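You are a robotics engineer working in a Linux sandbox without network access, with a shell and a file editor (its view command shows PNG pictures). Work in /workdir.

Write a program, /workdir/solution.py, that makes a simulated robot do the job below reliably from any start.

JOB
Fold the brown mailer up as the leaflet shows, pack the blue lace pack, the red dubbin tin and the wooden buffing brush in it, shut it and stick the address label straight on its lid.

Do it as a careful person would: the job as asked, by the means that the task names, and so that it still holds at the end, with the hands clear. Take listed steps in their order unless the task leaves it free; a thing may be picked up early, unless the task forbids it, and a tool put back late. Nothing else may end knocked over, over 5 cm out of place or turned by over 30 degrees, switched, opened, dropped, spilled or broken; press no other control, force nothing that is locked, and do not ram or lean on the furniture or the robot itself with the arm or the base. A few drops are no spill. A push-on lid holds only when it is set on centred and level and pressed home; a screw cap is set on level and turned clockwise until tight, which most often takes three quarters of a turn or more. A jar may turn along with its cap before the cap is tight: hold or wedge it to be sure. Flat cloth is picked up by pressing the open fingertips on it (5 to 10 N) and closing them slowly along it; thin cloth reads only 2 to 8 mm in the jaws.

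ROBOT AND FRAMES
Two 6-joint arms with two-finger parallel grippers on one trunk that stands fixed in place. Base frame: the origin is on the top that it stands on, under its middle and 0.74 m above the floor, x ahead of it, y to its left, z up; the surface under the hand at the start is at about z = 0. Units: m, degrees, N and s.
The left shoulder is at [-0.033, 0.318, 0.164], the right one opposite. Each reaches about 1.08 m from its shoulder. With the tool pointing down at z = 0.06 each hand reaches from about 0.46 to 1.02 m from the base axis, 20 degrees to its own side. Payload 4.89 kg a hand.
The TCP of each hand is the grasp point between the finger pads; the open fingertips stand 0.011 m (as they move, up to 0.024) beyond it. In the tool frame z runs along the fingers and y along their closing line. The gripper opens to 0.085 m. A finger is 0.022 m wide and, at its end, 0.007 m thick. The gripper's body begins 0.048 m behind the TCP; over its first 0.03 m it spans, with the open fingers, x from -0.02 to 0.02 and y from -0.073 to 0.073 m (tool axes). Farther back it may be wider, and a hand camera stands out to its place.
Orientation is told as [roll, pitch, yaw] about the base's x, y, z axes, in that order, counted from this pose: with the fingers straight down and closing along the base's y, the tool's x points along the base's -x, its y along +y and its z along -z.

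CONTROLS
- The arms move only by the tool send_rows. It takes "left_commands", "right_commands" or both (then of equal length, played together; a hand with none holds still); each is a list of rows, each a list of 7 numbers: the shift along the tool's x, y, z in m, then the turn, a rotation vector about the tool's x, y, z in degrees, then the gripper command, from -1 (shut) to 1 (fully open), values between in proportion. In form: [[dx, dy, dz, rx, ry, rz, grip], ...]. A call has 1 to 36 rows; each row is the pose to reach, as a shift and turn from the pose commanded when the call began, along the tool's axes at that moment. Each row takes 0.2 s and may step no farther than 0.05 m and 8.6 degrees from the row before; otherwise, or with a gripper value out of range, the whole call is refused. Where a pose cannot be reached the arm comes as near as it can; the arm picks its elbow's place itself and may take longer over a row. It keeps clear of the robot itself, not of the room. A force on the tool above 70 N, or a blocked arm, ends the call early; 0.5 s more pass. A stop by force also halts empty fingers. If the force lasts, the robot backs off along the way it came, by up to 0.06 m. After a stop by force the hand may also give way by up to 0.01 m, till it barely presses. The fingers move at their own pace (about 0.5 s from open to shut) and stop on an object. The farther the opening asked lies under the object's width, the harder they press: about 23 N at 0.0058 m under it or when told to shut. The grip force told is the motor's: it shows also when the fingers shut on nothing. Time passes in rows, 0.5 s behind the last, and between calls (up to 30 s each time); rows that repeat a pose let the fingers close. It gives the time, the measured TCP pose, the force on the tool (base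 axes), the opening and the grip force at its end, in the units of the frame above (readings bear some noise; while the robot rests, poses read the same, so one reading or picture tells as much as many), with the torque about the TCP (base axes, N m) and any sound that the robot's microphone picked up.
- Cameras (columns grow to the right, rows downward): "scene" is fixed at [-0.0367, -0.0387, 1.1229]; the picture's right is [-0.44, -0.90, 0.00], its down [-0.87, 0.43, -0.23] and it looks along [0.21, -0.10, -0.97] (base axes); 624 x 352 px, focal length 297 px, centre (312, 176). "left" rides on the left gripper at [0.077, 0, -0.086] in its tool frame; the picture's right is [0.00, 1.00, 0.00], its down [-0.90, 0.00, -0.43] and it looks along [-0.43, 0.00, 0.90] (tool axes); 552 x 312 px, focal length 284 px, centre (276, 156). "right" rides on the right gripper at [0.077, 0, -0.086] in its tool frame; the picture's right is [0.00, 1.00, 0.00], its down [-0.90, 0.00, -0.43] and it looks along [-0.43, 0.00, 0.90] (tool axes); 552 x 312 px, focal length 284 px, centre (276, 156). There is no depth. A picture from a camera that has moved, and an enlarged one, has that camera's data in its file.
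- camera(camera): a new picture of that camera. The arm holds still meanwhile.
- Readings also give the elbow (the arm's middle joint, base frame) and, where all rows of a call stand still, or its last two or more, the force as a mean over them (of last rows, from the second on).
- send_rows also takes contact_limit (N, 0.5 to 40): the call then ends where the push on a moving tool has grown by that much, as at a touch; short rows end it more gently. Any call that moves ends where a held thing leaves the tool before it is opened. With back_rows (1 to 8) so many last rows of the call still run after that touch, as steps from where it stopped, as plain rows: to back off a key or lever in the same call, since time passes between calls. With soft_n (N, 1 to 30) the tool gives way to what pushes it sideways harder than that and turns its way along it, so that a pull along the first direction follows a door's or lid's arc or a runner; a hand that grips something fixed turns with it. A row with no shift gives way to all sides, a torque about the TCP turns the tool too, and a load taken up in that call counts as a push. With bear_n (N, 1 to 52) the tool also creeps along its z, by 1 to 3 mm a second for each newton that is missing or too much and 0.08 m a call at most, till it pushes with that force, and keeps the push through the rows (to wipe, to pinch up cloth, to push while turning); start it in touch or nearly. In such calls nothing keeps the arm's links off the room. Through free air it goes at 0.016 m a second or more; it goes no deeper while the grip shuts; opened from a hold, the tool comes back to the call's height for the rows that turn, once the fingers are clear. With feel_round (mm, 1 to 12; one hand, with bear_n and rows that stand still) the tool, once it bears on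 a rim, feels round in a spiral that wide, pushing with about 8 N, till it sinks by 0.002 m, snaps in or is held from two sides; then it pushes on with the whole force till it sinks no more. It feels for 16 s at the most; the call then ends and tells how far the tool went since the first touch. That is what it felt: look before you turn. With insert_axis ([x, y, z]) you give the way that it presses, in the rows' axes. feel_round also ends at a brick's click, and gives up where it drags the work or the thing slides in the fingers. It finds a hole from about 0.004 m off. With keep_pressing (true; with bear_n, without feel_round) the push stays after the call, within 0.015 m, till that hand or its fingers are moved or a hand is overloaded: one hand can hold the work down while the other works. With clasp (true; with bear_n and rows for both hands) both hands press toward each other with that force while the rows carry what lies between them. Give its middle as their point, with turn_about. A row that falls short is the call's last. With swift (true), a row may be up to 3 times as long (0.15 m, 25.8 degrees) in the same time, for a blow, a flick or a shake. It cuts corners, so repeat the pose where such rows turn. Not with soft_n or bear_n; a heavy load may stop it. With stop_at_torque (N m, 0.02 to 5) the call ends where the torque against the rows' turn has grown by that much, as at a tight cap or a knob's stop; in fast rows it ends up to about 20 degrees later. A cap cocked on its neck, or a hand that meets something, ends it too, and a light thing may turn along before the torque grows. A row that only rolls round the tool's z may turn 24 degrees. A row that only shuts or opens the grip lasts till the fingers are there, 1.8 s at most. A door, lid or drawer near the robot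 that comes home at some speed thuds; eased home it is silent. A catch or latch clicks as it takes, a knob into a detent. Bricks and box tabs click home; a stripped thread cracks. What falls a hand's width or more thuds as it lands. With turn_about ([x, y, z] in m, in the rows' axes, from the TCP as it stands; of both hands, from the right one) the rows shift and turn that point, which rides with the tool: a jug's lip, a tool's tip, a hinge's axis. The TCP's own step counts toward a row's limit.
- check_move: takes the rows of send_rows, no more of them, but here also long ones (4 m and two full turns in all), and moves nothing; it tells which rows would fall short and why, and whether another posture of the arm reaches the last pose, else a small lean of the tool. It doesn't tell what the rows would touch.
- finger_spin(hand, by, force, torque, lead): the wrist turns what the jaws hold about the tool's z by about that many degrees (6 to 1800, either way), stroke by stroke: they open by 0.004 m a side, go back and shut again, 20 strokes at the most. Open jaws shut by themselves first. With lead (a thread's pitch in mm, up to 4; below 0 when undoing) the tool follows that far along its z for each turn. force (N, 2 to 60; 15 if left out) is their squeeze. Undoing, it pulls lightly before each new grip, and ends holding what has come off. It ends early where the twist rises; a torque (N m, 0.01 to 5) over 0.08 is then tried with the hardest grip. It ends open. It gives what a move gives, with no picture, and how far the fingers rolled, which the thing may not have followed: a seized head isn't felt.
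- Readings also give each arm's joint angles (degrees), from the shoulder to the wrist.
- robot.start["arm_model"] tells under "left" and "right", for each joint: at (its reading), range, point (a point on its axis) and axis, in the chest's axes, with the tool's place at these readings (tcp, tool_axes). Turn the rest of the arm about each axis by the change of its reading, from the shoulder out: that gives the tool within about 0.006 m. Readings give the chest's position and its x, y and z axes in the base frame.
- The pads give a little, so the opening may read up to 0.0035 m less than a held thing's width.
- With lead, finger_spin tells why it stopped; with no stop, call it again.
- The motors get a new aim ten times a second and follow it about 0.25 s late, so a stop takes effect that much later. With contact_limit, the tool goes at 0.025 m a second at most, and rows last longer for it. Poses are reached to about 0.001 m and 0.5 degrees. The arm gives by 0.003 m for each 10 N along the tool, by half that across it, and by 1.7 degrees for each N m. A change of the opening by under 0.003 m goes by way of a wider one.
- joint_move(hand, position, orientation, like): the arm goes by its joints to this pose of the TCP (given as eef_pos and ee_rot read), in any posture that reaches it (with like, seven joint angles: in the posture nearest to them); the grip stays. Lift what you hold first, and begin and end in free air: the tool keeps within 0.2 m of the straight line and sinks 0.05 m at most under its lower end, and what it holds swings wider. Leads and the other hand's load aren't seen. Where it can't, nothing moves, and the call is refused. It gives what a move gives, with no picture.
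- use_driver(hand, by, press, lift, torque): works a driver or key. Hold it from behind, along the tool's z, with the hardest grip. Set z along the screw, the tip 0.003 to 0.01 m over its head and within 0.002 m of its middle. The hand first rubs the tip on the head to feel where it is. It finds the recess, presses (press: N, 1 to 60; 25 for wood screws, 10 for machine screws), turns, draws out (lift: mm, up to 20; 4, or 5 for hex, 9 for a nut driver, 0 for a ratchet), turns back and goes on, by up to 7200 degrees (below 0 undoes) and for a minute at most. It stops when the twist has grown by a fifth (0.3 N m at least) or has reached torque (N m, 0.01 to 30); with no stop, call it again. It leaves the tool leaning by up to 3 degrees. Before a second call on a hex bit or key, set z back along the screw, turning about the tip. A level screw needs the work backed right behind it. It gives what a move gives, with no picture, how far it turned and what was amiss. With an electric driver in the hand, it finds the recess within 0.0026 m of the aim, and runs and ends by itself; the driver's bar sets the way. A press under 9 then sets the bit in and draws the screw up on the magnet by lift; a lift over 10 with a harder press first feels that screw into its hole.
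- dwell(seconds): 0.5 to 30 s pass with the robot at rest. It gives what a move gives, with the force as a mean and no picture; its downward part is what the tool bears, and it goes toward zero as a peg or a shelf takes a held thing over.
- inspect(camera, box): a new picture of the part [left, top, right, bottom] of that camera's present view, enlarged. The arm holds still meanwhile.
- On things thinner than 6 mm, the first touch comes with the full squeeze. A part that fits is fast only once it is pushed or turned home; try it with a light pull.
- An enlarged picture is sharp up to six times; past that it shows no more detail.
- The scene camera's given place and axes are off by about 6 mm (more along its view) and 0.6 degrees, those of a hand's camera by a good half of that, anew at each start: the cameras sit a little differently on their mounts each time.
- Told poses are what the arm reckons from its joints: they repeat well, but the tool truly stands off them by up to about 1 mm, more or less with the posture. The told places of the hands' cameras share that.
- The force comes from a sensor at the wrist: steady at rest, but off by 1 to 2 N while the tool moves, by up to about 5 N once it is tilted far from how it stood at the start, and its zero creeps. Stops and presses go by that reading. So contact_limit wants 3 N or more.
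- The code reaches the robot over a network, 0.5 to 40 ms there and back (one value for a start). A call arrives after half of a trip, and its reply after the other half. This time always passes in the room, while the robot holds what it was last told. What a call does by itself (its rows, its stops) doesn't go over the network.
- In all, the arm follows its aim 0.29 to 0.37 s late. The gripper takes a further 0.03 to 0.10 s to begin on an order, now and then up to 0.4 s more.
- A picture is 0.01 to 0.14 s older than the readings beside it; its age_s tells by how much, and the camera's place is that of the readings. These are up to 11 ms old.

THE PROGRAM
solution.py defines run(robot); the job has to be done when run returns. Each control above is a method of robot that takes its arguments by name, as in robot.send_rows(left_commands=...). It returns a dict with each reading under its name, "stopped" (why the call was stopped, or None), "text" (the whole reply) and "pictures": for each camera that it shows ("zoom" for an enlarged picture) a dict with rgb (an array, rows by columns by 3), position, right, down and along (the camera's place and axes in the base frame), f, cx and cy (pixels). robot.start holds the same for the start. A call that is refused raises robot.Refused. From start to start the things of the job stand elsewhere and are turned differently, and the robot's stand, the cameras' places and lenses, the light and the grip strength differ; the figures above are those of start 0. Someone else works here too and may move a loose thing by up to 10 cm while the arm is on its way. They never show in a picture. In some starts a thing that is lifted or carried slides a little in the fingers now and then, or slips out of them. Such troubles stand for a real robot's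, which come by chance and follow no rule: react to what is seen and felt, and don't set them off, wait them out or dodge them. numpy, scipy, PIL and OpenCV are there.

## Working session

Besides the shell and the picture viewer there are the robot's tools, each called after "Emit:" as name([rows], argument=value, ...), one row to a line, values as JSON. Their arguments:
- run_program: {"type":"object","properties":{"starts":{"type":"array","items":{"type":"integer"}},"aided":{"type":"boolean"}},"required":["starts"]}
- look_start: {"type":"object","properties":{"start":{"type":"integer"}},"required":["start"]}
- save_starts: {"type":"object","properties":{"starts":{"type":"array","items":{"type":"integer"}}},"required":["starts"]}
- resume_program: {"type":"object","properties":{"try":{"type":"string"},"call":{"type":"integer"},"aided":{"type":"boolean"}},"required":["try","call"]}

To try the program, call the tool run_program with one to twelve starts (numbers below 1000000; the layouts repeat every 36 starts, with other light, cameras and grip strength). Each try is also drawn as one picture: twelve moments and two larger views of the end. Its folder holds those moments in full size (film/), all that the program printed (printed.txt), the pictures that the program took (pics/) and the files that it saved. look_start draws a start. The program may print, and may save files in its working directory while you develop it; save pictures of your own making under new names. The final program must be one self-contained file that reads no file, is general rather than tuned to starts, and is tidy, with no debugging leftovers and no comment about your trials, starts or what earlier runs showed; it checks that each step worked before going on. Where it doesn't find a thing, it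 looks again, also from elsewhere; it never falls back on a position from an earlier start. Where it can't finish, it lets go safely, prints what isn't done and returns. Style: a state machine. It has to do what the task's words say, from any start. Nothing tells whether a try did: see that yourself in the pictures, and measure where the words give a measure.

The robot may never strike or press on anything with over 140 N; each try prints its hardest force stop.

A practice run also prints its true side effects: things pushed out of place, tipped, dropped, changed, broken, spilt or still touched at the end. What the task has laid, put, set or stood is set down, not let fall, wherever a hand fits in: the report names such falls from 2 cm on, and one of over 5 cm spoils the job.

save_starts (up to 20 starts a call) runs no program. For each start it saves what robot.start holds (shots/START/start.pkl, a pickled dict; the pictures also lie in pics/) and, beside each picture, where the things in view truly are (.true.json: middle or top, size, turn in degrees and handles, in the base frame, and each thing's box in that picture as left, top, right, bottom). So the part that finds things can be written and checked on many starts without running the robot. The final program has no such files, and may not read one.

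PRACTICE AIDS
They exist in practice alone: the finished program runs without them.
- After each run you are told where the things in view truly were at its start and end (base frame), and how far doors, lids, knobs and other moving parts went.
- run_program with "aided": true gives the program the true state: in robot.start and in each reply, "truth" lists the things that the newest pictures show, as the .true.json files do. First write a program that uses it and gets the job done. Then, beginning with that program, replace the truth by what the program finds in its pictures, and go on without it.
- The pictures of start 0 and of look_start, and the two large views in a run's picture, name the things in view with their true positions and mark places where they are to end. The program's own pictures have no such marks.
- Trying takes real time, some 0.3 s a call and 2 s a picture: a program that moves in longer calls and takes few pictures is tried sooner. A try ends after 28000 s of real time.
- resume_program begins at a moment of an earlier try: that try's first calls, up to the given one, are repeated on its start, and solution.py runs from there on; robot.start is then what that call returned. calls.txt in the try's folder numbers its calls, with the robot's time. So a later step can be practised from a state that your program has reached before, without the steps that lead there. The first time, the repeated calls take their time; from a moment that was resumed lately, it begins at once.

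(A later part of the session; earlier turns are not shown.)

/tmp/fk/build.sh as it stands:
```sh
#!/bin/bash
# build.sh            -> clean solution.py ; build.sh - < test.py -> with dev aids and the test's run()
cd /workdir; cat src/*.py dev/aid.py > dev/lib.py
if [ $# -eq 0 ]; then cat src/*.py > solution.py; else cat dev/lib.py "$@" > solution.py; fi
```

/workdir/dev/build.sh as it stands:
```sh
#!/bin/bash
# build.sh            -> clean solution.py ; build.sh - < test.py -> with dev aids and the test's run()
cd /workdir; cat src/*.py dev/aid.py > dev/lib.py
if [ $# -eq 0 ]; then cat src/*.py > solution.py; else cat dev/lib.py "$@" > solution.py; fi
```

```bash
cd /workdir && cat dev/aid.py dev/t_rec.py dev/t_full.py dev/fake.py dev/layouts.py dev/ed.py dev/mont.py; head -c 600 dev/t_layouts.py
```

```text
# ---- development only
import time
np.set_printoptions(precision=1, suppress=True, linewidth=200)
TRUE = {}
SHORT = lambda n: ''.join(w[0] for w in n.split())


class Spy:
    """Passes calls on, and keeps the truth."""
    def __init__(self, robot):
        self.robot, self.start, self.Refused, self.calls, self.log = robot, robot.start, robot.Refused, 0, None
        self.note(robot.start)

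    def note(self, r):
        self.fresh = {t['name'].replace('brown mailer ', ''): t for t in (r.get('truth') or [])}
        TRUE.update(self.fresh)
        return r

    def __getattr__(self, name):
        def call(**kw):
            r = self.note(getattr(self.robot, name)(**kw)); self.calls += 1
            if self.log and name == 'send_rows': self.log(r, [h for h in HANDS if h + '_commands' in kw])
            return r
        return call


def true_pose(name, z=0):
    t = TRUE[name]
    return lying(t['centre'][0] * 1000, t['centre'][1] * 1000, t['yaw'], z)


def fill_room(room):
    if 'label feeder' in TRUE:
        room.blocks['feeder'] = Box(true_pose('label feeder'), (-60, -52, 0), (60, 59, 75))
        room.blocks['label'] = Box(true_pose('label feeder'), (-50, -83, 68), (50, 9, 76))
    if 'mailer leaflet' in TRUE:
        room.blocks['leaflet'] = Box(true_pose('mailer leaflet') @ pose((0, -96, 0), rot(X, -25)), (-210, 0, -80), (210, 170, 297))
    room.label = TrueEyes.find_label(None)
    for n in NAMES:
        if n not in room.folds: room.goods[n] = TrueEyes.find_goods(None, n)
    if 'goods board' in TRUE:
        room.blocks['board'] = Box(true_pose('goods board'), (-70, -135, 0), (70, 135, 29))


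class TrueEyes:
    def __init__(self, rig, room):
        self.rig, self.room = rig, room
        fill_room(room)

    def find_mailer(self, *a, **k):
        self.room.mailer = true_pose('brown mailer')

    def find_goods(self, n, hand=None):
        full = NAMES[n]
        if full in TRUE: return true_pose(full, 9) @ lying(0, 0, 90)
        return true_pose('goods board', 9) @ lying(0, 90 * (list(NAMES).index(n) - 1), 90)

    def find_label(self, hand=None):
        return true_pose('label feeder', 75.3) @ pose((0, -36.3, 0))


NAMES = {'lace pack': 'blue lace pack', 'dubbin tin': 'red dubbin tin', 'buffing brush': 'wooden buffing brush'}


def watch(job, spy):
    last = {}
    def log(r, hands, tag=''):
        old, job.rig.reading = job.rig.reading, r
        M = job.room.mailer
        import sys
        f = sys._getframe(); names = []
        while f: names.append(f.f_code.co_name); f = f.f_back
        if 'travel' in names: hands = []
        s = ' STOP' if r['stopped'] else ''
        if len(hands) == 1 and norm(job.rig.force(OTHER[hands[0]]) - last.get('F', 0)) > 4:
            last['F'] = job.rig.force(OTHER[hands[0]]); s += ' oF%s' % str((last['F'] @ M[:3, :3]).round().astype(int).tolist()).replace(' ', '')
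        for h in hands:
            tip = apply(inv(M) @ job.rig.at(h), (0, 0, finger_length(job.rig.opening(h))))
            s += ' %s%s F%s g%.0f' % (h[0], str(tip.round().astype(int).tolist()).replace(' ', ''), str((job.rig.force(h) @ M[:3, :3]).round().astype(int).tolist()).replace(' ', ''), job.rig.opening(h))
        for n, t in sorted(spy.fresh.items()):
            if 'now' in t and abs(t['now'] - last.get(n, 0)) > 1.5:
                s += ' %s=%.0f' % (SHORT(n), t['now']); last[n] = t['now']
        if 'brown mailer' in spy.fresh:
            e = np.append(spot_of(inv(M) @ true_pose('brown mailer')), TRUE['brown mailer']['tilt'])
            if np.abs(e - last.get('M', 0)).max() > 1.2: s += ' dM%s' % str(e.round().astype(int).tolist()).replace(' ', ''); last['M'] = e
        if 0: s += ' Z ' + ' '.join('%s%.0f' % (SHORT(n), 1000 * t['centre'][2]) for n, t in spy.fresh.items() if n in PANELS and 'ear' not in n)
        for k in r:
            if 'sound' in k or 'hear' in k: s += ' SOUND %s %s' % (k, r[k])
        if s: print('#%d t%.0f%s' % (spy.calls, r['clock'], s))
        job.rig.reading = old
    spy.log = log


def keywise(rig, below=61):
    """Plays slow moves key by key, so that each is logged."""
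    move = rig.move
    def each(ways, speed=100.0, **kw):
        if speed >= below or not rig.keywise: return move(ways, speed, **kw)
        for keys in zip(*ways.values()):
            if move({h: [k] for h, k in zip(ways, keys)}, speed, **kw): return True
    rig.move, rig.keywise = each, True
import pickle, copy, traceback, sys
def disc(x, y, r, z=0):
    return np.array([(x, y, z)] + [(x + k * r * cos(a), y + k * r * sin(a), z) for a in range(0, 360, 45) for k in (0.5, 1)])
class Eyes(Looker, TrueEyes):
    def __init__(s, rig, room):
        Looker.__init__(s, rig, room) if 'pictures' in rig.reading and 'left' in rig.reading['pictures'] and 'right' in rig.reading['pictures'] else None
        s.rig, s.room, s.log = rig, room, []
        def miss(L): return np.mean([norm(np.subtract(L[0][k]['centre'][:2], TRUE[k]['centre'][:2])) for k in L[0] if k in TRUE])
        T, (room.table, room.walls) = LAYOUTS[FORCE] if FORCE is not None else min(LAYOUTS, key=miss)
        room.table, room.walls = np.array(room.table), np.array(room.walls)
        for k in T: TRUE.setdefault(k, T[k])
        fill_room(room)
        for cam, p in rig.reading.get('pictures', {}).items(): s.note(cam, p, 'start')
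    def note(s, cam, p, tag):
        s.log.append(dict(call=s.rig.robot.calls, cam=cam, tag=tag, pic={k: v for k, v in p.items() if k != 'rgb'}, at={h: s.rig.at(h) for h in HANDS},
                          gap={h: s.rig.opening(h) for h in HANDS}, true=dict(TRUE), fresh=list(s.rig.robot.fresh), prior=s.room.mailer, folds=dict(s.room.folds)))
    def snap(s, cams, tag=None):
        tag = tag or '/'.join(f.name for f in traceback.extract_stack()[-6:-1])
        s.seen = set()
        for cam in cams:
            s.note(cam, s.rig.robot.camera(camera=cam)['pictures'][cam], tag); s.seen |= set(s.rig.robot.fresh)
        pickle.dump(s.log, open('log.pkl', 'wb'))
        if 'address label' in s.seen and 'guess' in TRUE['label feeder']:
            T = true_pose('address label') @ pose((0, 36.3, 0)); TRUE['label feeder'] = dict(centre=T[:3, 3] / 1000, yaw=spot_of(T)[2])
        fill_room(s.room)
    def see(s, points, d, tag, **k):
        h = s.go_and_see(points, d, **k)
        if h: s.snap([h], tag); return s.rig.at(h) @ s.mounts[h]
        print('no view', tag, points[0]); return np.eye(4)
    def survey(s):
        s.room.headroom = 280
        for hand, k in (('left', 1), ('right', -1)):
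            ts = [(120, 200), (400, 250), (330, 680), (50, 800), (-200, 280)]
            for x, y in ts:
                if s.room.wall_distance(np.array([x, k * y])) > 50: s.see(disc(x, k * y, 150), 520, 'survey', hands=[hand])
        s.room.headroom = 0; s.snap(['scene'], 'survey')
        TrueEyes.find_mailer(s)
        for hand in HANDS:
            seen = []
            for d in (380, 260, 320): seen.append(s.see(apply(s.room.mailer, disc(0, 60, 170)), d, 'calib', hands=[hand], unlike=seen))
    def find_mailer(s):
        if getattr(s, 'when', 0) == s.rig.reading['clock']: return
        s.snap([h for h in HANDS if norm(s.rig.aim[h][:3, 3] - s.room.mailer[:3, 3]) < 420] + ['scene'] * ('check_in_place' not in traceback.extract_stack()[-2].name))
        if 'brown mailer' not in s.seen: s.see(apply(s.room.mailer, disc(0, 0, 100, 30)), 350, 'over')
        s.when = s.rig.reading['clock']; old = s.room.mailer; TrueEyes.find_mailer(s)
        e = spot_of(inv(old) @ s.room.mailer)
        if np.abs(e).max() > 4: print('  off', e.round(), traceback.extract_stack()[-3].name, end='')
    def find_goods(s, name, hand=None):
        p = TrueEyes.find_goods(s, name)
        s.snap([hand]) if hand else s.see(disc(*p[:2, 3], 60, 20), 300, 'goods')
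        q = TrueEyes.find_goods(s, name)
        if norm(p[:3, 3] - q[:3, 3]) > 3: print('  goods off', spot_of(inv(p) @ q).round(), end='')
        return q
    def find_label(s, hand=None):
        p = TrueEyes.find_label(s)
        s.snap([hand]) if hand else s.see(disc(*p[:2, 3], 55, 75), 220, 'label')
        q = TrueEyes.find_label(s)
        if norm(p[:3, 3] - q[:3, 3]) > 3: print('  label off', spot_of(inv(p) @ q).round(), end='')
        return q
    def verify(s, step):
        s.find_mailer(); out = ''; last = s.__dict__.setdefault('last', {})
        for n, t in sorted(TRUE.items()):
            if 'now' in t and abs(t['now'] - last.get(n, 0)) > 4: out += ' %s=%.0f' % (SHORT(n), t['now']); last[n] = t['now']
        for n in [NAMES[x] for x in step.result if x in NAMES] + ['address label'] * (step.name in ('label', 'smooth')):
            if n in TRUE: out += ' %s t%s' % (spot_of(inv(true_pose('brown mailer')) @ true_pose(n)).round(), TRUE[n].get('tilt'))
        print(' #%d t%.0f %s @%s%s' % (s.rig.robot.calls, s.rig.reading['clock'], step.name, spot_of(s.room.mailer).round().astype(int), out))
        bad = [n for n, v in s.room.folds.items() if n in s.seen and n in PANELS and abs(TRUE[n]['now'] - v) > 33]
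        if bad: raise Trouble('BAD %s' % bad)
    def final(s):
        s.see(apply(s.room.mailer, disc(0, 0, 80, 79)), 260, 'end')
class Job(Job):
    def recover(j, e):
        print('\nFAIL #%d' % j.robot.calls, e, '/'.join(f.name for f in traceback.extract_tb(e.__traceback__)[1:])); j.eyes.snap(['scene', 'left', 'right'], 'fail')
        return super().recover(e)
FORCE = None
def run(robot):
    Job(Spy(robot)).run()
import sys,pickle,time
import lib
from lib import *
from layouts import layout
class Fake:
    Refused=ValueError
    def __init__(s,n): s.start=pickle.load(open('/workdir/shots/%d/start.pkl'%n,'rb')); s.t=0
class FRig(Rig):
    def at(s,h): return s.aim[h] if hasattr(s,'aim') else Rig.at(s,h)
    def send(s,rows,**o):
        s.robot.t+=0.5+0.2*max(map(len,rows.values()))
        for h,k in rows.items():
            if k: s.aim[h],s.gap[h]=k[-1]
    def travel(s,*a,**k): s.last=a; Rig.travel(s,*a,**k)
    def dwell(s,t): s.robot.t+=t
    heard=property(lambda s:'click',lambda s,v:0)
    def press(s,h,on,f): s.move({h:[on]})
    def force(s,h): s.f=getattr(s,'f',0)+2; return -s.f*s.room.mailer[:3,1]
class FEyes(TrueEyes):
    def find_mailer(s,*a,**k):
        if s.room.mailer is None: TrueEyes.find_mailer(s)
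    survey=verify=final=lambda *a:0
lib.Rig,lib.Eyes=FRig,FEyes
def one(n):
    T,edge=layout(n); TRUE.clear(); TRUE.update(T); R=Fake(n); j=Job(R); j.room.table,j.room.walls=edge; out='%d:'%n; t0=time.time()
    state=j.survey
    while state:
        name=state.__name__
        if name=='drag': out+=' %s%s%s'%(j.haul[0][0],'_' if 'on' in j.haul[1].legs else '>',str(spot_of(j.haul[2][-1]).round().astype(int).tolist()).replace(' ','')[1:-1])
        if state in j.steps.values(): out+=' %s%s%d'%(name[:2].upper(),j.way.hand[0],rate_step(j.room,[j.way.step],j.room.mailer[None],TIGHT)[0][0])
        try: state=state()
        except Trouble as e:
            import traceback
            out+=' FAIL %s %s'%(e,'/'.join(f.name for f in traceback.extract_tb(e.__traceback__)[1:5]))
            pickle.dump((j.room,j.rig.aim,j.rig.gap,getattr(j.rig,'last',None)),open('/tmp/fail%d.pkl'%n,'wb')); break
    return out+' sim %.0f cpu %.0f'%(R.t,time.time()-t0)
if __name__=='__main__':
    from multiprocessing import Pool
    for o in Pool(2).imap(one,[int(a) for a in sys.argv[1:]] or range(36)): print(o,flush=True)
import json,glob,numpy as np
# (feeder, leaflet, board) read off the pictures where the saved truth lacks them; table edges
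FEED={4:(75,175,-100),8:(86,-151,88),10:(140,165,-82),13:(140,130,-95),14:(150,-90,100),18:(110,175,-70),19:(110,165,-65),21:(160,200,-85),22:(140,165,-92),24:(125,60,-92),25:(125,175,-70),28:(130,185,-80),30:(115,200,-118),32:(85,-150,92),34:(130,215,-65),35:(110,-150,85)}
BOARD={0:(150,-680,90),24:(130,-740,60),11:(190,190,15),18:(330,-640,-40)}
EDGE={1:395,2:420,3:385,5:385,7:410,8:350,9:410,11:400,12:400,14:400,15:390,16:385,17:385,20:390,29:430,31:390,32:395,33:380,35:380}
def layout(s):
    T={}
    for f in sum((glob.glob('/workdir/shots/%d/pics/*.true.json'%k) for k in range(s,200,36)),[]):
        for v in json.load(open(f)).values():
            if isinstance(v,list):
                for t in v: T[t['name'].replace('brown mailer ','')]=t
    def put(n,v): T.setdefault(n,dict(guess=1,centre=[v[0]/1000,v[1]/1000,0],yaw=v[2]))
    if 'address label' in T and 'label feeder' not in T:
        t=T['address label']; a=np.radians(t['yaw']); T['label feeder']=dict(centre=[t['centre'][0]-.0363*np.sin(a),t['centre'][1]+.0363*np.cos(a),0],yaw=t['yaw'])
    if s in FEED: put('label feeder',FEED[s])
    if s in BOARD: put('goods board',BOARD[s])
    if s in EDGE: put('mailer leaflet',(EDGE[s]-670,-250 if s==11 else 300,90))
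    table=np.array([[EDGE[s]-810,-1400 if s==11 else -900],[EDGE[s],510 if s==11 else 950]] if s in EDGE else [[-100,-1300 if s==26 else -920],[670,900]],float)
    walls=table+[[-25,-25],[25,25]]; walls[int(s in EDGE),0]*=10
    return T,(table,walls)
def sub(f,a,b):
    f='/workdir/'+f; s=open(f).read(); assert s.count(a)>=1,(f,a); open(f,'w').write(s.replace(a,b))
def swap(f,start,end,new):
    f='/workdir/'+f; s=open(f).read(); i=s.index(start); j=s.index(end,i+1) if end else len(s); open(f,'w').write(s[:i]+new+s[j:])
import sys,cv2,numpy as np
n=int(sys.argv[1]); w=int(sys.argv[2]); a=[cv2.imread(f) for f in sys.argv[3:]]; h=w*312//552
a=[cv2.resize(x,(w,h),interpolation=cv2.INTER_AREA if x.shape[1]>w else cv2.INTER_CUBIC) for x in a]
for x,f in zip(a,sys.argv[3:]): cv2.putText(x,'/'.join(f.split('/')[1::2])[:-4],(3,12),0,0.4,(0,0,255))
a+=[a[0]*0]*(-len(a)%n)
cv2.imwrite('/workdir/pics/m.png',np.vstack([np.hstack(a[i:i+n]) for i in range(0,len(a),n)]))
LAYOUTS=[[{"brown mailer": {"centre": [0.133, -0.193, 0.002], "yaw": -74.0}, "label feeder": {"centre": [0.158, 0.163, 0.038], "yaw": -111.0}, "goods board": {"centre": [0.379, -0.535, 0.005], "yaw": -61.0}, "mailer leaflet": {"centre": [0.588, -0.175, 0.133], "yaw": -88.0}, "blue lace pack": {"centre": [0.301, -0.579, 0.018], "yaw": -65.0}, "red dubbin tin": {"centre": [0.382, -0.539, 0.018], "yaw": -69.0}, "wooden buffing brush": {"centre": [0.458, -0.491, 0.019], "yaw": -58.0}}, [[[-100.0, -920.0], [670.0, 900.0]], [[-1250.0, -945.0], [695.0, 925.0]]]], [{"brown mailer": {"centre": [0.246, 
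```

```bash
cd /workdir && dev/build.sh dev/t_layouts.py dev/t_rec.py dev/t_full.py && python -c "import solution"
```

```text
(no output)
```

Emit:
run_program(starts=[1,2,5,9,20,29,4,10,19,23,27,28], aided=true)

```text
start 1: the program ran to its end; ended at 116 s after 66 calls; force stops 0; side effects: kit box is still touched; picture: runs/071_start1/film.png
truly, at the start (base frame, m): brown mailer middle [0.246, 0.246, 0.002], turned 89.0 degrees; blue lace pack middle [0.102, 0.734, 0.018], turned -110.0 degrees; brown mailer inside top [0.242, 0.246, 0.003], turned 89.0 degrees; red dubbin tin middle [0.187, 0.704, 0.018], turned -114.0 degrees; wooden buffing brush middle [0.275, 0.684, 0.019], turned -103.0 degrees; address label middle [0.214, -0.086, 0.075], turned 124.0 degrees; brown mailer left front ear middle [0.34, 0.118, 0.002], turned to -0.0 degrees (shut 90.0, open 0.0); brown mailer left inner wall middle [0.242, 0.021, 0.002], turned to 0.0 degrees (shut 90.0, open 0.0); goods board middle [0.188, 0.709, 0.005], turned -106.0 degrees; brown mailer left wall top middle [0.243, 0.062, 0.002], turned to 0.0 degrees (shut 90.0, open 0.0); brown mailer left outer wall middle [0.244, 0.104, 0.002], turned to -0.0 degrees (shut 90.0, open 0.0); brown mailer front wall middle [0.344, 0.244, 0.002], turned to 0.0 degrees (shut 90.0, open 0.0); label feeder middle [0.184, -0.106, 0.038], turned 124.0 degrees; brown mailer left back ear middle [0.148, 0.121, 0.002], turned to 0.0 degrees (shut 90.0, open 0.0); brown mailer right front ear middle [0.345, 0.371, 0.002], turned to -0.0 degrees (shut 90.0, open 0.0); brown mailer right inner wall middle [0.25, 0.471, 0.002], turned to 0.0 degrees (shut 90.0, open 0.0)
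truly, at the end (base frame, m): brown mailer middle [0.269, 0.233, 0.002], turned 98.0 degrees; blue lace pack middle [0.102, 0.734, 0.018], turned -110.0 degrees; brown mailer inside top [0.265, 0.232, 0.003], turned 98.0 degrees; red dubbin tin middle [0.187, 0.704, 0.018], turned -114.0 degrees; wooden buffing brush middle [0.275, 0.684, 0.019], turned -103.0 degrees; address label middle [0.214, -0.086, 0.075], turned 124.0 degrees; brown mailer back wall middle [0.173, 0.218, 0.002], turned to 0.0 degrees (shut 90.0, open 0.0); brown mailer front wall middle [0.365, 0.247, 0.002], turned to 0.2 degrees (shut 90.0, open 0.0); brown mailer right front ear middle [0.346, 0.372, 0.002], turned to 0.1 degrees (shut 90.0, open 0.0); brown mailer left outer wall middle [0.29, 0.092, 0.002], turned to 0.1 degrees (shut 90.0, open 0.0); brown mailer left back ear middle [0.193, 0.093, 0.002], turned to 0.0 degrees (shut 90.0, open 0.0); brown mailer left wall top middle [0.296, 0.051, 0.002], turned to -0.6 degrees (shut 90.0, open 0.0); brown mailer left front ear middle [0.383, 0.122, 0.002], turned to 0.0 degrees (shut 90.0, open 0.0); brown mailer lid middle [0.078, 0.204, 0.002], turned to 0.0 degrees (shut 90.0, open 0.0); brown mailer right outer wall middle [0.248, 0.373, 0.002], turned to 0.0 degrees (shut 90.0, open 0.0); brown mailer left inner wall middle [0.302, 0.01, 0.002], turned to 0.6 degrees (shut 90.0, open 0.0)
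truly, parts that move: brown mailer left front ear turns from 90 (shut) to 0 (open) degrees: -0 at the start, -0 to -0 on the way, 0 at the end; brown mailer left inner wall turns from 90 (shut) to 0 (open) degrees: 0 at the start, 0 to 0.7 on the way, 0.6 at the end; brown mailer left wall top turns from 90 (shut) to 0 (open) degrees: 0 at the start, -0.6 to 0 on the way, -0.6 at the end; brown mailer left outer wall turns from 90 (shut) to 0 (open) degrees: -0 at the start, -0 to 0.1 on the way, 0.1 at the end; brown mailer front wall turns from 90 (shut) to 0 (open) degrees: 0 at the start, 0 to 0.2 on the way, 0.2 at the end; brown mailer left back ear turns from 90 (shut) to 0 (open) degrees: 0 at the start, 0 to 0 on the way, 0 at the end; brown mailer right front ear turns from 90 (shut) to 0 (open) degrees: -0 at the start, -0 to 0.1 on the way, 0.1 at the end; brown mailer right inner wall turns from 90 (shut) to 0 (open) degrees: 0 at the start, 0 to 0 on the way, 0 at the end
  off [ 5. -4. -3.] run
FAIL #63 the fingers do not bear where they should front_wall/press

start 2: the program ran to its end; ended at 136 s after 69 calls; force stops 0; side effects: kit box is still touched; picture: runs/071_start2/film.png
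truly, at the start (base frame, m): brown mailer middle [0.262, 0.283, 0.002], turned 99.0 degrees; brown mailer inside top [0.258, 0.283, 0.003], turned 99.0 degrees; red dubbin tin middle [0.103, 0.708, 0.018], turned -82.0 degrees; wooden buffing brush middle [0.188, 0.738, 0.019], turned -71.0 degrees; address label middle [0.191, -0.104, 0.075], turned 98.0 degrees; brown mailer left inner wall middle [0.298, 0.061, 0.002], turned to 0.0 degrees (shut 90.0, open 0.0); brown mailer left wall top middle [0.291, 0.102, 0.002], turned to 0.0 degrees (shut 90.0, open 0.0); brown mailer left front ear middle [0.377, 0.174, 0.002], turned to -0.0 degrees (shut 90.0, open 0.0); brown mailer left outer wall middle [0.285, 0.143, 0.002], turned to -0.0 degrees (shut 90.0, open 0.0); goods board middle [0.102, 0.713, 0.005], turned -74.0 degrees; brown mailer left back ear middle [0.187, 0.143, 0.002], turned to 0.0 degrees (shut 90.0, open 0.0); label feeder middle [0.154, -0.109, 0.038], turned 98.0 degrees; brown mailer front wall middle [0.358, 0.299, 0.002], turned to 0.0 degrees (shut 90.0, open 0.0); brown mailer right inner wall middle [0.227, 0.506, 0.002], turned to 0.0 degrees (shut 90.0, open 0.0); brown mailer left lid wing middle [0.091, 0.134, 0.002], turned to 0.0 degrees (shut 90.0, open 0.0); brown mailer back wall middle [0.166, 0.268, 0.002], turned to -0.0 degrees (shut 90.0, open 0.0)
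truly, at the end (base frame, m): brown mailer middle [0.312, 0.238, 0.002], turned 105.0 degrees; blue lace pack middle [0.015, 0.688, 0.018], turned -78.0 degrees; brown mailer inside top [0.308, 0.237, 0.003], turned 105.0 degrees; address label middle [0.191, -0.104, 0.075], turned 98.0 degrees; brown mailer back wall middle [0.218, 0.212, 0.002], turned to 0.1 degrees (shut 90.0, open 0.0); brown mailer front wall middle [0.406, 0.263, 0.002], turned to 0.0 degrees (shut 90.0, open 0.0); brown mailer right front ear middle [0.373, 0.385, 0.002], turned to 0.0 degrees (shut 90.0, open 0.0); brown mailer left outer wall middle [0.349, 0.1, 0.002], turned to 0.0 degrees (shut 90.0, open 0.0); brown mailer left back ear middle [0.252, 0.091, 0.002], turned to 0.0 degrees (shut 90.0, open 0.0); brown mailer left wall top middle [0.36, 0.06, 0.002], turned to -0.0 degrees (shut 90.0, open 0.0); brown mailer left front ear middle [0.438, 0.14, 0.002], turned to 0.0 degrees (shut 90.0, open 0.0); brown mailer lid middle [0.125, 0.188, 0.002], turned to -0.1 degrees (shut 90.0, open 0.0); brown mailer right outer wall middle [0.276, 0.375, 0.002], turned to 0.0 degrees (shut 90.0, open 0.0); brown mailer left lid wing middle [0.157, 0.071, 0.002], turned to -0.0 degrees (shut 90.0, open 0.0); brown mailer left inner wall middle [0.37, 0.02, 0.002], turned to 0.0 degrees (shut 90.0, open 0.0); brown mailer right inner wall middle [0.254, 0.455, 0.002], turned to 0.0 degrees (shut 90.0, open 0.0)
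truly, parts that move: brown mailer left inner wall turns from 90 (shut) to 0 (open) degrees: 0 at the start, 0 to 0 on the way, 0 at the end; brown mailer left wall top turns from 90 (shut) to 0 (open) degrees: 0 at the start, 0 to 0 on the way, -0 at the end; brown mailer left front ear turns from 90 (shut) to 0 (open) degrees: -0 at the start, -0 to -0 on the way, 0 at the end; brown mailer left outer wall turns from 90 (shut) to 0 (open) degrees: -0 at the start, -0 to -0 on the way, 0 at the end; brown mailer left back ear turns from 90 (shut) to 0 (open) degrees: 0 at the start, 0 to 0.3 on the way, 0 at the end; brown mailer front wall turns from 90 (shut) to 0 (open) degrees: 0 at the start, 0 to 0 on the way, 0 at the end; brown mailer right inner wall turns from 90 (shut) to 0 (open) degrees: 0 at the start, 0 to 0 on the way, 0 at the end; brown mailer left lid wing turns from 90 (shut) to 0 (open) degrees: 0 at the start, 0 to 0 on the way, -0 at the end
  off [15.  8.  6.] run
FAIL #66 the fingers do not bear where they should front_wall/press

start 5: the program ran to its end; ended at 137 s after 72 calls; force stops 0; side effects: kit box is still touched; kit box front is still touched; picture: runs/071_start5/film.png
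truly, at the start (base frame, m): brown mailer middle [0.215, 0.369, 0.002], turned 71.0 degrees; blue lace pack middle [0.201, 0.728, 0.018], turned -11.0 degrees; red dubbin tin middle [0.217, 0.817, 0.018], turned -15.0 degrees; wooden buffing brush middle [0.224, 0.907, 0.019], turned -4.0 degrees; address label middle [0.203, 0.031, 0.075], turned 97.0 degrees; goods board middle [0.212, 0.818, 0.005], turned -7.0 degrees; brown mailer left front ear middle [0.264, 0.218, 0.002], turned to -0.0 degrees (shut 90.0, open 0.0); label feeder middle [0.166, 0.027, 0.038], turned 97.0 degrees; brown mailer front wall middle [0.306, 0.337, 0.002], turned to 0.0 degrees (shut 90.0, open 0.0); brown mailer left inner wall middle [0.14, 0.157, 0.002], turned to 0.0 degrees (shut 90.0, open 0.0); brown mailer left wall top middle [0.154, 0.196, 0.002], turned to 0.0 degrees (shut 90.0, open 0.0); brown mailer left outer wall middle [0.168, 0.235, 0.002], turned to -0.0 degrees (shut 90.0, open 0.0)
truly, at the end (base frame, m): brown mailer middle [0.321, 0.293, 0.002], turned 24.0 degrees; blue lace pack middle [0.201, 0.728, 0.018], turned -11.0 degrees; brown mailer inside top [0.319, 0.297, 0.003], turned 24.0 degrees; red dubbin tin middle [0.217, 0.817, 0.018], turned -15.0 degrees; wooden buffing brush middle [0.224, 0.907, 0.019], turned -4.0 degrees; address label middle [0.203, 0.031, 0.075], turned 97.0 degrees; brown mailer front wall middle [0.332, 0.267, 0.024], turned to 143.6 degrees (shut 90.0, open 0.0); brown mailer left front ear middle [0.22, 0.211, 0.03], turned to -18.4 degrees (shut 90.0, open 0.0); brown mailer back wall middle [0.281, 0.383, 0.002], turned to 0.0 degrees (shut 90.0, open 0.0); brown mailer right back ear middle [0.398, 0.432,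 0.002], turned to 0.0 degrees (shut 90.0, open 0.0); brown mailer right outer wall middle [0.451, 0.351, 0.001], turned to -0.3 degrees (shut 90.0, open 0.0); brown mailer right front ear middle [0.449, 0.313, 0.03], turned to -18.4 degrees (shut 90.0, open 0.0); brown mailer left outer wall middle [0.191, 0.236, 0.002], turned to 0.0 degrees (shut 90.0, open 0.0); brown mailer right wall top middle [0.489, 0.367, 0.001], turned to -0.1 degrees (shut 90.0, open 0.0); brown mailer left wall top middle [0.153, 0.219, 0.002], turned to 0.1 degrees (shut 90.0, open 0.0); brown mailer left back ear middle [0.166, 0.33, 0.002], turned to 0.0 degrees (shut 90.0, open 0.0)
truly, parts that move: brown mailer left front ear turns from 90 (shut) to 0 (open) degrees: -0 at the start, -18.4 to 0.3 on the way, -18.4 at the end; brown mailer front wall turns from 90 (shut) to 0 (open) degrees: 0 at the start, 0 to 143.6 on the way, 143.6 at the end; brown mailer left inner wall turns from 90 (shut) to 0 (open) degrees: 0 at the start, 0 to 0.1 on the way, 0.1 at the end; brown mailer left wall top turns from 90 (shut) to 0 (open) degrees: 0 at the start, 0 to 0.1 on the way, 0.1 at the end; brown mailer left outer wall turns from 90 (shut) to 0 (open) degrees: -0 at the start, -0 to 0.1 on the way, 0 at the end; brown mailer left back ear turns from 90 (shut) to 0 (open) degrees: 0 at the start, 0 to 0 on the way, 0 at the end; brown mailer back wall turns from 90 (shut) to 0 (open) degrees: -0 at the start, -0.1 to -0 on the way, 0 at the end; brown mailer left lid wing turns from 90 (shut) to 0 (open) degrees: 0 at the start, 0 to 0 on the way, 0 at the end
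  off [-27.  49.  21.] run  off [-6. 10.  5.] run
FAIL #69 the arm stopped: row 25 (row 25: the arm would meet the other arm; short by 0.004 m and 0.0 degrees) front_wall/move/send

start 9: the program ran to its end; ended at 701 s after 388 calls; force stops 0; side effects: none; picture: runs/071_start9/film.png
truly, at the start (base frame, m): brown mailer middle [0.118, 0.269, 0.002], turned -2.0 degrees; blue lace pack middle [0.144, 0.687, 0.018], turned -61.0 degrees; brown mailer inside top [0.118, 0.273, 0.003], turned -2.0 degrees; red dubbin tin middle [0.223, 0.731, 0.018], turned -65.0 degrees; wooden buffing brush middle [0.296, 0.784, 0.019], turned -54.0 degrees; address label middle [0.167, -0.042, 0.075], turned 96.0 degrees; goods board middle [0.22, 0.736, 0.005], turned -57.0 degrees; brown mailer right front ear middle [0.24, 0.169, 0.002], turned to -0.0 degrees (shut 90.0, open 0.0); brown mailer right inner wall middle [0.342, 0.261, 0.002], turned to 0.0 degrees (shut 90.0, open 0.0); brown mailer right wall top middle [0.301, 0.262, 0.002], turned to 0.0 degrees (shut 90.0, open 0.0); label feeder middle [0.13, -0.046, 0.038], turned 96.0 degrees; brown mailer right outer wall middle [0.259, 0.264, 0.002], turned to -0.0 degrees (shut 90.0, open 0.0)
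truly, at the end (base frame, m): address label middle [0.309, 0.136, 0.078], turned -74.0 degrees; brown mailer lid middle [0.302, 0.148, 0.076], turned to 92.1 degrees (shut 90.0, open 0.0); brown mailer left wall top middle [0.273, 0.244, 0.079], turned to 89.6 degrees (shut 90.0, open 0.0); brown mailer right wall top middle [0.329, 0.052, 0.079], turned to 86.1 degrees (shut 90.0, open 0.0); brown mailer back wall middle [0.357, 0.164, 0.04], turned to 90.3 degrees (shut 90.0, open 0.0); brown mailer tuck flap middle [0.247, 0.132, 0.039], turned to 87.5 degrees (shut 90.0, open 0.0); brown mailer front wall middle [0.244, 0.131, 0.04], turned to 89.2 degrees (shut 90.0, open 0.0); brown mailer left lid wing middle [0.278, 0.237, 0.047], turned to 89.3 degrees (shut 90.0, open 0.0); brown mailer right lid wing middle [0.33, 0.06, 0.047], turned to 89.9 degrees (shut 90.0, open 0.0); brown mailer left inner wall middle [0.274, 0.24, 0.041], turned to 89.9 degrees (shut 90.0, open 0.0); brown mailer right inner wall middle [0.328, 0.055, 0.041], turned to 93.3 degrees (shut 90.0, open 0.0); brown mailer left outer wall middle [0.272, 0.247, 0.04], turned to 89.6 degrees (shut 90.0, open 0.0); brown mailer right outer wall middle [0.33, 0.049, 0.04], turned to 89.7 degrees (shut 90.0, open 0.0); label feeder middle [0.13, -0.046, 0.038], turned 96.0 degrees
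truly, parts that move: brown mailer right front ear turns from 90 (shut) to 0 (open) degrees: -0 at the start, -27.9 to 90 on the way, 89.5 at the end; brown mailer right inner wall turns from 90 (shut) to 0 (open) degrees: 0 at the start, -0.1 to 118.6 on the way, 93.3 at the end; brown mailer right wall top turns from 90 (shut) to 0 (open) degrees: 0 at the start, -0.8 to 87.3 on the way, 86.1 at the end; brown mailer right outer wall turns from 90 (shut) to 0 (open) degrees: -0 at the start, -0.1 to 90.3 on the way, 89.7 at the end; brown mailer front wall turns from 90 (shut) to 0 (open) degrees: 0 at the start, 0 to 147 on the way, 89.2 at the end; brown mailer back wall turns from 90 (shut) to 0 (open) degrees: -0 at the start, -0 to 154.7 on the way, 90.3 at the end; brown mailer right back ear turns from 90 (shut) to 0 (open) degrees: 0 at the start, -50.3 to 90 on the way, 89.5 at the end; brown mailer left outer wall turns from 90 (shut) to 0 (open) degrees: -0 at the start, -0 to 90.3 on the way, 89.6 at the end
  off [-117.   -8.   49.] run  off [-88.  20.  38.] run  off [ 1. 13. 10.] run #86 t169 front wall @[305 165 -50] fw=84 lfe=-12 rfe=-12
 #110 t213 lift lid @[304 164 -50] bw=42
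 #136 t263 back wall @[284 143 -62] bw=86 fw=67 lbe=-50 rbe=-22
 #170 t328 side @[282 147 -62] fw=90 lbe=-19 rbe=90 rfe=90 riw=92 row=90 rwt=87
 #216 t400 side @[ 302  147 -122] lbe=90 lfe=90 liw=89 low=90 lwt=91
 #231 t428 pack @[ 302  147 -122] [-60.   2.  90.] t0
 #245 t454 pack @[ 302  147 -122] [ 50. -14. -90.] t0
 #259 t478 pack @[ 302  147 -122] [ -5.   5. -90.] t0
 #275 t516 wing @[ 302  147 -122] llw=89
 #301 t556 wing @[302 148 -74] bw=91 rlw=90
 #327 t603 shut @[302 148 -74] l=91 tf=89
 #351 t652 label @[301 148 -74] [14.  4.  0.] t2
 #386 t699 smooth @[301 148 -74] [14.  4.  0.] t2

start 20: the program ran to its end; ended at 124 s after 67 calls; force stops 0; side effects: kit box is still touched; picture: runs/071_start20/film.png
truly, at the start (base frame, m): brown mailer middle [0.259, 0.375, 0.002], turned 101.0 degrees; blue lace pack middle [0.206, 0.73, 0.018], turned 80.0 degrees; brown mailer inside top [0.255, 0.375, 0.003], turned 101.0 degrees; red dubbin tin middle [0.117, 0.744, 0.018], turned 76.0 degrees; wooden buffing brush middle [0.027, 0.749, 0.019], turned 87.0 degrees; address label middle [0.184, -0.078, 0.075], turned 105.0 degrees; brown mailer left inner wall middle [0.3, 0.154, 0.002], turned to 0.0 degrees (shut 90.0, open 0.0); goods board middle [0.117, 0.739, 0.005], turned 84.0 degrees; brown mailer right inner wall middle [0.218, 0.597, 0.002], turned to 0.0 degrees (shut 90.0, open 0.0); brown mailer left wall top middle [0.293, 0.195, 0.002], turned to 0.0 degrees (shut 90.0, open 0.0); brown mailer left front ear middle [0.377, 0.269, 0.002], turned to -0.0 degrees (shut 90.0, open 0.0); brown mailer right wall top middle [0.225, 0.556, 0.002], turned to 0.0 degrees (shut 90.0, open 0.0); brown mailer left outer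 wall middle [0.285, 0.236, 0.002], turned to -0.0 degrees (shut 90.0, open 0.0); brown mailer right front ear middle [0.33, 0.517, 0.002], turned to -0.0 degrees (shut 90.0, open 0.0); brown mailer right outer wall middle [0.233, 0.515, 0.002], turned to -0.0 degrees (shut 90.0, open 0.0); label feeder middle [0.148, -0.087, 0.038], turned 105.0 degrees
truly, at the end (base frame, m): brown mailer middle [0.339, 0.28, 0.002], turned 113.0 degrees; blue lace pack middle [0.206, 0.73, 0.018], turned 80.0 degrees; brown mailer inside top [0.335, 0.279, 0.003], turned 113.0 degrees; address label middle [0.184, -0.078, 0.075], turned 105.0 degrees; brown mailer front wall middle [0.428, 0.318, 0.002], turned to 0.0 degrees (shut 90.0, open 0.0); brown mailer back wall middle [0.249, 0.243, 0.002], turned to 0.0 degrees (shut 90.0, open 0.0); brown mailer right front ear middle [0.378, 0.434, 0.002], turned to 0.2 degrees (shut 90.0, open 0.0); brown mailer left outer wall middle [0.394, 0.15, 0.002], turned to 0.1 degrees (shut 90.0, open 0.0); brown mailer left back ear middle [0.299, 0.127, 0.002], turned to 0.0 degrees (shut 90.0, open 0.0); brown mailer left wall top middle [0.41, 0.111, 0.002], turned to -0.1 degrees (shut 90.0, open 0.0); brown mailer left front ear middle [0.476, 0.201, 0.002], turned to 0.0 degrees (shut 90.0, open 0.0); brown mailer lid middle [0.16, 0.205, 0.002], turned to -0.0 degrees (shut 90.0, open 0.0); brown mailer right outer wall middle [0.283, 0.411, 0.002], turned to 0.0 degrees (shut 90.0, open 0.0); brown mailer left inner wall middle [0.426, 0.073, 0.002], turned to -0.1 degrees (shut 90.0, open 0.0); brown mailer right back ear middle [0.201, 0.36, 0.002], turned to 0.0 degrees (shut 90.0, open 0.0); brown mailer right wall top middle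 [0.267, 0.45, 0.002], turned to 0.0 degrees (shut 90.0, open 0.0)
truly, parts that move: brown mailer left inner wall turns from 90 (shut) to 0 (open) degrees: 0 at the start, -0.1 to 0 on the way, -0.1 at the end; brown mailer right inner wall turns from 90 (shut) to 0 (open) degrees: 0 at the start, 0 to 0 on the way, 0 at the end; brown mailer left wall top turns from 90 (shut) to 0 (open) degrees: 0 at the start, -0.1 to 0 on the way, -0.1 at the end; brown mailer left front ear turns from 90 (shut) to 0 (open) degrees: -0 at the start, -0 to -0 on the way, 0 at the end; brown mailer right wall top turns from 90 (shut) to 0 (open) degrees: 0 at the start, 0 to 0 on the way, 0 at the end; brown mailer left outer wall turns from 90 (shut) to 0 (open) degrees: -0 at the start, -0 to 0.1 on the way, 0.1 at the end; brown mailer right front ear turns from 90 (shut) to 0 (open) degrees: -0 at the start, -0 to 0.2 on the way, 0.2 at the end; brown mailer right outer wall turns from 90 (shut) to 0 (open) degrees: -0 at the start, -0 to -0 on the way, 0 at the end
  off [ 5. -1. -0.] run
FAIL #64 the fingers do not bear where they should front_wall/press

start 29: the program ran to its end; ended at 108 s after 49 calls; force stops 1, the hardest at 70 N; side effects: kit box left inner is still touched; picture: runs/071_start29/film.png
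truly, at the start (base frame, m): brown mailer middle [0.268, 0.35, 0.002], turned 112.0 degrees; blue lace pack middle [0.104, 0.72, 0.018], turned 34.0 degrees; brown mailer inside top [0.264, 0.348, 0.003], turned 112.0 degrees; red dubbin tin middle [0.052, 0.794, 0.018], turned 30.0 degrees; address label middle [0.209, 0.026, 0.075], turned 82.0 degrees; brown mailer left inner wall middle [0.352, 0.141, 0.002], turned to 0.0 degrees (shut 90.0, open 0.0); brown mailer left wall top middle [0.337, 0.179, 0.002], turned to 0.0 degrees (shut 90.0, open 0.0); brown mailer right inner wall middle [0.183, 0.558, 0.002], turned to 0.0 degrees (shut 90.0, open 0.0); goods board middle [0.048, 0.791, 0.005], turned 38.0 degrees; label feeder middle [0.172, 0.031, 0.038], turned 82.0 degrees; brown mailer left outer wall middle [0.321, 0.218, 0.002], turned to -0.0 degrees (shut 90.0, open 0.0); brown mailer right front ear middle [0.309, 0.503, 0.002], turned to -0.0 degrees (shut 90.0, open 0.0); brown mailer right wall top middle [0.198, 0.52, 0.002], turned to 0.0 degrees (shut 90.0, open 0.0); brown mailer left back ear middle [0.226, 0.196, 0.002], turned to 0.0 degrees (shut 90.0, open 0.0); brown mailer left front ear middle [0.404, 0.269, 0.002], turned to -0.0 degrees (shut 90.0, open 0.0); brown mailer right outer wall middle [0.214, 0.481, 0.002], turned to -0.0 degrees (shut 90.0, open 0.0)
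truly, at the end (base frame, m): brown mailer middle [0.265, 0.371, 0.002], turned 91.0 degrees; blue lace pack middle [0.104, 0.72, 0.018], turned 34.0 degrees; brown mailer inside top [0.261, 0.371, 0.003], turned 91.0 degrees; red dubbin tin middle [0.052, 0.794, 0.018], turned 30.0 degrees; wooden buffing brush middle [-0.008, 0.861, 0.019], turned 41.0 degrees; address label middle [0.209, 0.026, 0.075], turned 82.0 degrees; brown mailer left inner wall middle [0.27, 0.146, 0.002], turned to 0.6 degrees (shut 90.0, open 0.0); brown mailer left wall top middle [0.269, 0.187, 0.002], turned to -0.7 degrees (shut 90.0, open 0.0); brown mailer left outer wall middle [0.268, 0.229, 0.002], turned to 0.0 degrees (shut 90.0, open 0.0); brown mailer left front ear middle [0.364, 0.247, 0.002], turned to 0.0 degrees (shut 90.0, open 0.0); brown mailer left back ear middle [0.172, 0.242, 0.002], turned to 0.1 degrees (shut 90.0, open 0.0); label feeder middle [0.172, 0.031, 0.038], turned 82.0 degrees; brown mailer front wall middle [0.362, 0.373, 0.002], turned to 0.1 degrees (shut 90.0, open 0.0); brown mailer left lid wing middle [0.075, 0.246, 0.002], turned to 0.0 degrees (shut 90.0, open 0.0); brown mailer back wall middle [0.167, 0.369, 0.002], turned to -0.0 degrees (shut 90.0, open 0.0); brown mailer lid middle [0.071, 0.367, 0.002], turned to 0.0 degrees (shut 90.0, open 0.0)
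truly, parts that move: brown mailer left inner wall turns from 90 (shut) to 0 (open) degrees: 0 at the start, 0 to 0.6 on the way, 0.6 at the end; brown mailer left wall top turns from 90 (shut) to 0 (open) degrees: 0 at the start, -0.7 to 0 on the way, -0.7 at the end; brown mailer right inner wall turns from 90 (shut) to 0 (open) degrees: 0 at the start, 0 to 0 on the way, 0 at the end; brown mailer left outer wall turns from 90 (shut) to 0 (open) degrees: -0 at the start, -0 to -0 on the way, 0 at the end; brown mailer right front ear turns from 90 (shut) to 0 (open) degrees: -0 at the start, -0 to -0 on the way, -0 at the end; brown mailer right wall top turns from 90 (shut) to 0 (open) degrees: 0 at the start, 0 to 0 on the way, 0 at the end; brown mailer left back ear turns from 90 (shut) to 0 (open) degrees: 0 at the start, 0 to 0.1 on the way, 0.1 at the end; brown mailer left front ear turns from 90 (shut) to 0 (open) degrees: -0 at the start, -0 to -0 on the way, 0 at the end

FAIL #46 the arm stopped: stopped in row 7 (right hand): the force on the tool passed its limit at 70 N (the readings are from after the stop); the commanded pose is now the measured one drag/move/send/move/send

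start 4: the program ran to its end; ended at 10 s after 9 calls; force stops 0; side effects: none; picture: runs/071_start4/film.png
truly, at the start (base frame, m): brown mailer middle [0.084, -0.196, 0.002], turned -66.0 degrees; blue lace pack middle [0.255, -0.765, 0.018], turned -12.0 degrees; brown mailer inside top [0.087, -0.194, 0.003], turned -66.0 degrees; red dubbin tin middle [0.273, -0.677, 0.018], turned -16.0 degrees; wooden buffing brush middle [0.281, -0.587, 0.019], turned -5.0 degrees; address label middle [0.053, 0.153, 0.075], turned -108.0 degrees; mailer leaflet middle [0.516, -0.223, 0.133], turned -83.0 degrees; brown mailer tuck flap middle [0.344, -0.078, 0.002], turned to -0.0 degrees (shut 90.0, open 0.0); brown mailer lid middle [0.26, -0.116, 0.002], turned to -0.0 degrees (shut 90.0, open 0.0); brown mailer right lid wing middle [0.309, -0.227, 0.002], turned to 0.0 degrees (shut 90.0, open 0.0); brown mailer left lid wing middle [0.21, -0.006, 0.002], turned to 0.0 degrees (shut 90.0, open 0.0); brown mailer back wall middle [0.173, -0.156, 0.002], turned to -0.0 degrees (shut 90.0, open 0.0); goods board middle [0.268, -0.676, 0.005], turned -8.0 degrees; brown mailer right back ear middle [0.223, -0.271, 0.002], turned to 0.0 degrees (shut 90.0, open 0.0); brown mailer left back ear middle [0.119, -0.041, 0.002], turned to 0.0 degrees (shut 90.0, open 0.0)
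truly, at the end (base frame, m): brown mailer middle [0.084, -0.196, 0.002], turned -66.0 degrees; blue lace pack middle [0.255, -0.765, 0.018], turned -12.0 degrees; brown mailer inside top [0.087, -0.194, 0.003], turned -66.0 degrees; red dubbin tin middle [0.273, -0.677, 0.018], turned -16.0 degrees; wooden buffing brush middle [0.281, -0.587, 0.019], turned -5.0 degrees; address label middle [0.053, 0.153, 0.075], turned -108.0 degrees; goods board middle [0.268, -0.676, 0.005], turned -8.0 degrees
truly, parts that move: brown mailer tuck flap turns from 90 (shut) to 0 (open) degrees: -0 at the start, -0 to -0 on the way, -0 at the end; brown mailer lid turns from 90 (shut) to 0 (open) degrees: -0 at the start, -0 to -0 on the way, -0 at the end; brown mailer right lid wing turns from 90 (shut) to 0 (open) degrees: 0 at the start, 0 to 0 on the way, 0 at the end; brown mailer left lid wing turns from 90 (shut) to 0 (open) degrees: 0 at the start, 0 to 0 on the way, 0 at the end; brown mailer back wall turns from 90 (shut) to 0 (open) degrees: -0 at the start, -0 to -0 on the way, -0 at the end; brown mailer right back ear turns from 90 (shut) to 0 (open) degrees: 0 at the start, 0 to 0 on the way, 0 at the end; brown mailer left back ear turns from 90 (shut) to 0 (open) degrees: 0 at the start, 0 to 0 on the way, 0 at the end; brown mailer left inner wall turns from 90 (shut) to 0 (open) degrees: 0 at the start, 0 to 0 on the way, 0 at the end

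FAIL #6 the arm stopped: stopped in row 8 (left hand): the arm was blocked; the commanded pose is now the measured one survey/survey/see/go_and_see/try_travel/follow/move/send

start 10: the program ran to its end; ended at 1002 s after 543 calls; force stops 0; side effects: none; picture: runs/071_start10/film.png
truly, at the start (base frame, m): brown mailer middle [0.13, -0.205, 0.002], turned -122.0 degrees; blue lace pack middle [0.414, -0.576, 0.018], turned 102.0 degrees; brown mailer inside top [0.134, -0.208, 0.003], turned -122.0 degrees; red dubbin tin middle [0.326, -0.595, 0.018], turned 98.0 degrees; wooden buffing brush middle [0.24, -0.625, 0.019], turned 109.0 degrees; address label middle [0.097, 0.149, 0.075], turned -82.0 degrees; brown mailer tuck flap middle [0.373, -0.355, 0.002], turned to -0.0 degrees (shut 90.0, open 0.0); goods board middle [0.327, -0.6, 0.005], turned 106.0 degrees; brown mailer right lid wing middle [0.231, -0.41, 0.002], turned to 0.0 degrees (shut 90.0, open 0.0); mailer leaflet middle [0.549, -0.173, 0.133], turned -96.0 degrees; brown mailer lid middle [0.295, -0.307, 0.002], turned to -0.0 degrees (shut 90.0, open 0.0); brown mailer left inner wall middle [0.248, -0.014, 0.002], turned to 0.0 degrees (shut 90.0, open 0.0); brown mailer left wall top middle [0.227, -0.049, 0.002], turned to 0.0 degrees (shut 90.0, open 0.0); brown mailer left back ear middle [0.278, -0.148, 0.002], turned to 0.0 degrees (shut 90.0, open 0.0); brown mailer left lid wing middle [0.358, -0.204, 0.002], turned to 0.0 degrees (shut 90.0, open 0.0); brown mailer left outer wall middle [0.205, -0.085, 0.002], turned to -0.0 degrees (shut 90.0, open 0.0)
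truly, at the end (base frame, m): address label middle [0.326, 0.041, 0.078], turned -92.0 degrees; brown mailer lid middle [0.323, 0.057, 0.076], turned to 91.8 degrees (shut 90.0, open 0.0); brown mailer left wall top middle [0.325, 0.157, 0.079], turned to 85.8 degrees (shut 90.0, open 0.0); brown mailer right wall top middle [0.319, -0.043, 0.079], turned to 77.6 degrees (shut 90.0, open 0.0); brown mailer back wall middle [0.381, 0.055, 0.04], turned to 90.5 degrees (shut 90.0, open 0.0); brown mailer tuck flap middle [0.266, 0.058, 0.039], turned to 87.8 degrees (shut 90.0, open 0.0); brown mailer front wall middle [0.263, 0.059, 0.04], turned to 89.2 degrees (shut 90.0, open 0.0); brown mailer left lid wing middle [0.327, 0.149, 0.047], turned to 89.3 degrees (shut 90.0, open 0.0); brown mailer right lid wing middle [0.322, -0.035, 0.047], turned to 90.0 degrees (shut 90.0, open 0.0); brown mailer left inner wall middle [0.325, 0.153, 0.041], turned to 93.7 degrees (shut 90.0, open 0.0); brown mailer right inner wall middle [0.32, -0.04, 0.042], turned to 101.8 degrees (shut 90.0, open 0.0); brown mailer left outer wall middle [0.325, 0.16, 0.04], turned to 89.7 degrees (shut 90.0, open 0.0); brown mailer right outer wall middle [0.319, -0.047, 0.04], turned to 89.8 degrees (shut 90.0, open 0.0); label feeder middle [0.11, 0.143, 0.038], turned -95.0 degrees; mailer leaflet middle [0.549, -0.173, 0.133], turned -96.0 degrees
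truly, parts that move: brown mailer tuck flap turns from 90 (shut) to 0 (open) degrees: -0 at the start, -9.6 to 113.1 on the way, 87.8 at the end; brown mailer right lid wing turns from 90 (shut) to 0 (open) degrees: 0 at the start, 0 to 155.9 on the way, 90 at the end; brown mailer lid turns from 90 (shut) to 0 (open) degrees: -0 at the start, -3.9 to 91.8 on the way, 91.8 at the end; brown mailer left inner wall turns from 90 (shut) to 0 (open) degrees: 0 at the start, 0 to 101.4 on the way, 93.7 at the end; brown mailer left wall top turns from 90 (shut) to 0 (open) degrees: 0 at the start, -0.7 to 87 on the way, 85.8 at the end; brown mailer left back ear turns from 90 (shut) to 0 (open) degrees: 0 at the start, -51.8 to 89.6 on the way, 89.5 at the end; brown mailer left lid wing turns from 90 (shut) to 0 (open) degrees: 0 at the start, -8.8 to 154.9 on the way, 89.3 at the end; brown mailer left outer wall turns from 90 (shut) to 0 (open) degrees: -0 at the start, -0 to 90.3 on the way, 89.7 at the end
  off [-76.  94.  92.] run  off [-126.  130.   62.] run  off [-90. 110.  41.] run  off [-71.  98.  31.] run  off [-54.  88.  28.] run  off [-28.  72.  18.] run  off [-17.  47.  14.] run #120 t227 front wall @[ 202 -201   91] fw=85 lfe=-12 rfe=-12
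  off [-1. -6.  4.] verify #154 t289 lift lid @[ 328 -162   95] bw=42
 #171 t322 back wall @[ 328 -161   95] bw=86 fw=68 lbe=-52 rbe=-22
  off [-22. -22.   5.] run  off [-72. -37.  11.] run #219 t413 side @[405 255  87] bw=73 fw=86 lbe=-19 rbe=83 rfe=86
  off [  42. -121.  173.] run  off [ 58.  31. -56.] run  off [ 41.  11. -55.] run  off [  5. -19.  -8.] run  off [-2. -4. -2.] run  off [-1. -6. -3.] run #316 t582 side @[365 356 -92] bw=83 fw=90 lfe=-2 rbe=90 riw=101 row=90 rwt=79
 #359 t669 side @[402 356 -92] lbe=90 lfe=90 liw=93 low=90 lwt=87
 #387 t717 pack @[422 336 -68] [-60.   3. -90.] t0
 #402 t745 pack @[422 336 -68] [ 50. -14. -90.] t0
 #418 t776 pack @[422 336 -68] [-6.  4. 90.] t0
 #443 t841 wing @[322  56 -92] bw=91 llw=90
 #459 t868 wing @[321  56 -92] rlw=90
 #488 t921 shut @[324  57 -92] l=90 tf=89
 #510 t958 label @[322  57 -92] [16.  4. -0.] t2
 #541 t1000 smooth @[322  57 -92] [16.  5. -0.] t2

start 19: the program ran to its end; ended at 9 s after 9 calls; force stops 0; side effects: none; picture: runs/071_start19/film.png
truly, at the start (base frame, m): brown mailer middle [-0.002, -0.199, 0.002], turned -108.0 degrees; blue lace pack middle [0.161, -0.599, 0.018], turned -95.0 degrees; brown mailer inside top [0.002, -0.2, 0.003], turned -108.0 degrees; red dubbin tin middle [0.251, -0.606, 0.018], turned -99.0 degrees; wooden buffing brush middle [0.341, -0.603, 0.019], turned -88.0 degrees; address label middle [0.065, 0.129, 0.075], turned -69.0 degrees; mailer leaflet middle [0.505, -0.258, 0.133], turned -86.0 degrees; goods board middle [0.251, -0.601, 0.005], turned -91.0 degrees; brown mailer left lid wing middle [0.219, -0.144, 0.002], turned to 0.0 degrees (shut 90.0, open 0.0); brown mailer lid middle [0.182, -0.259, 0.002], turned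 to -0.0 degrees (shut 90.0, open 0.0); brown mailer left back ear middle [0.129, -0.108, 0.002], turned to 0.0 degrees (shut 90.0, open 0.0)
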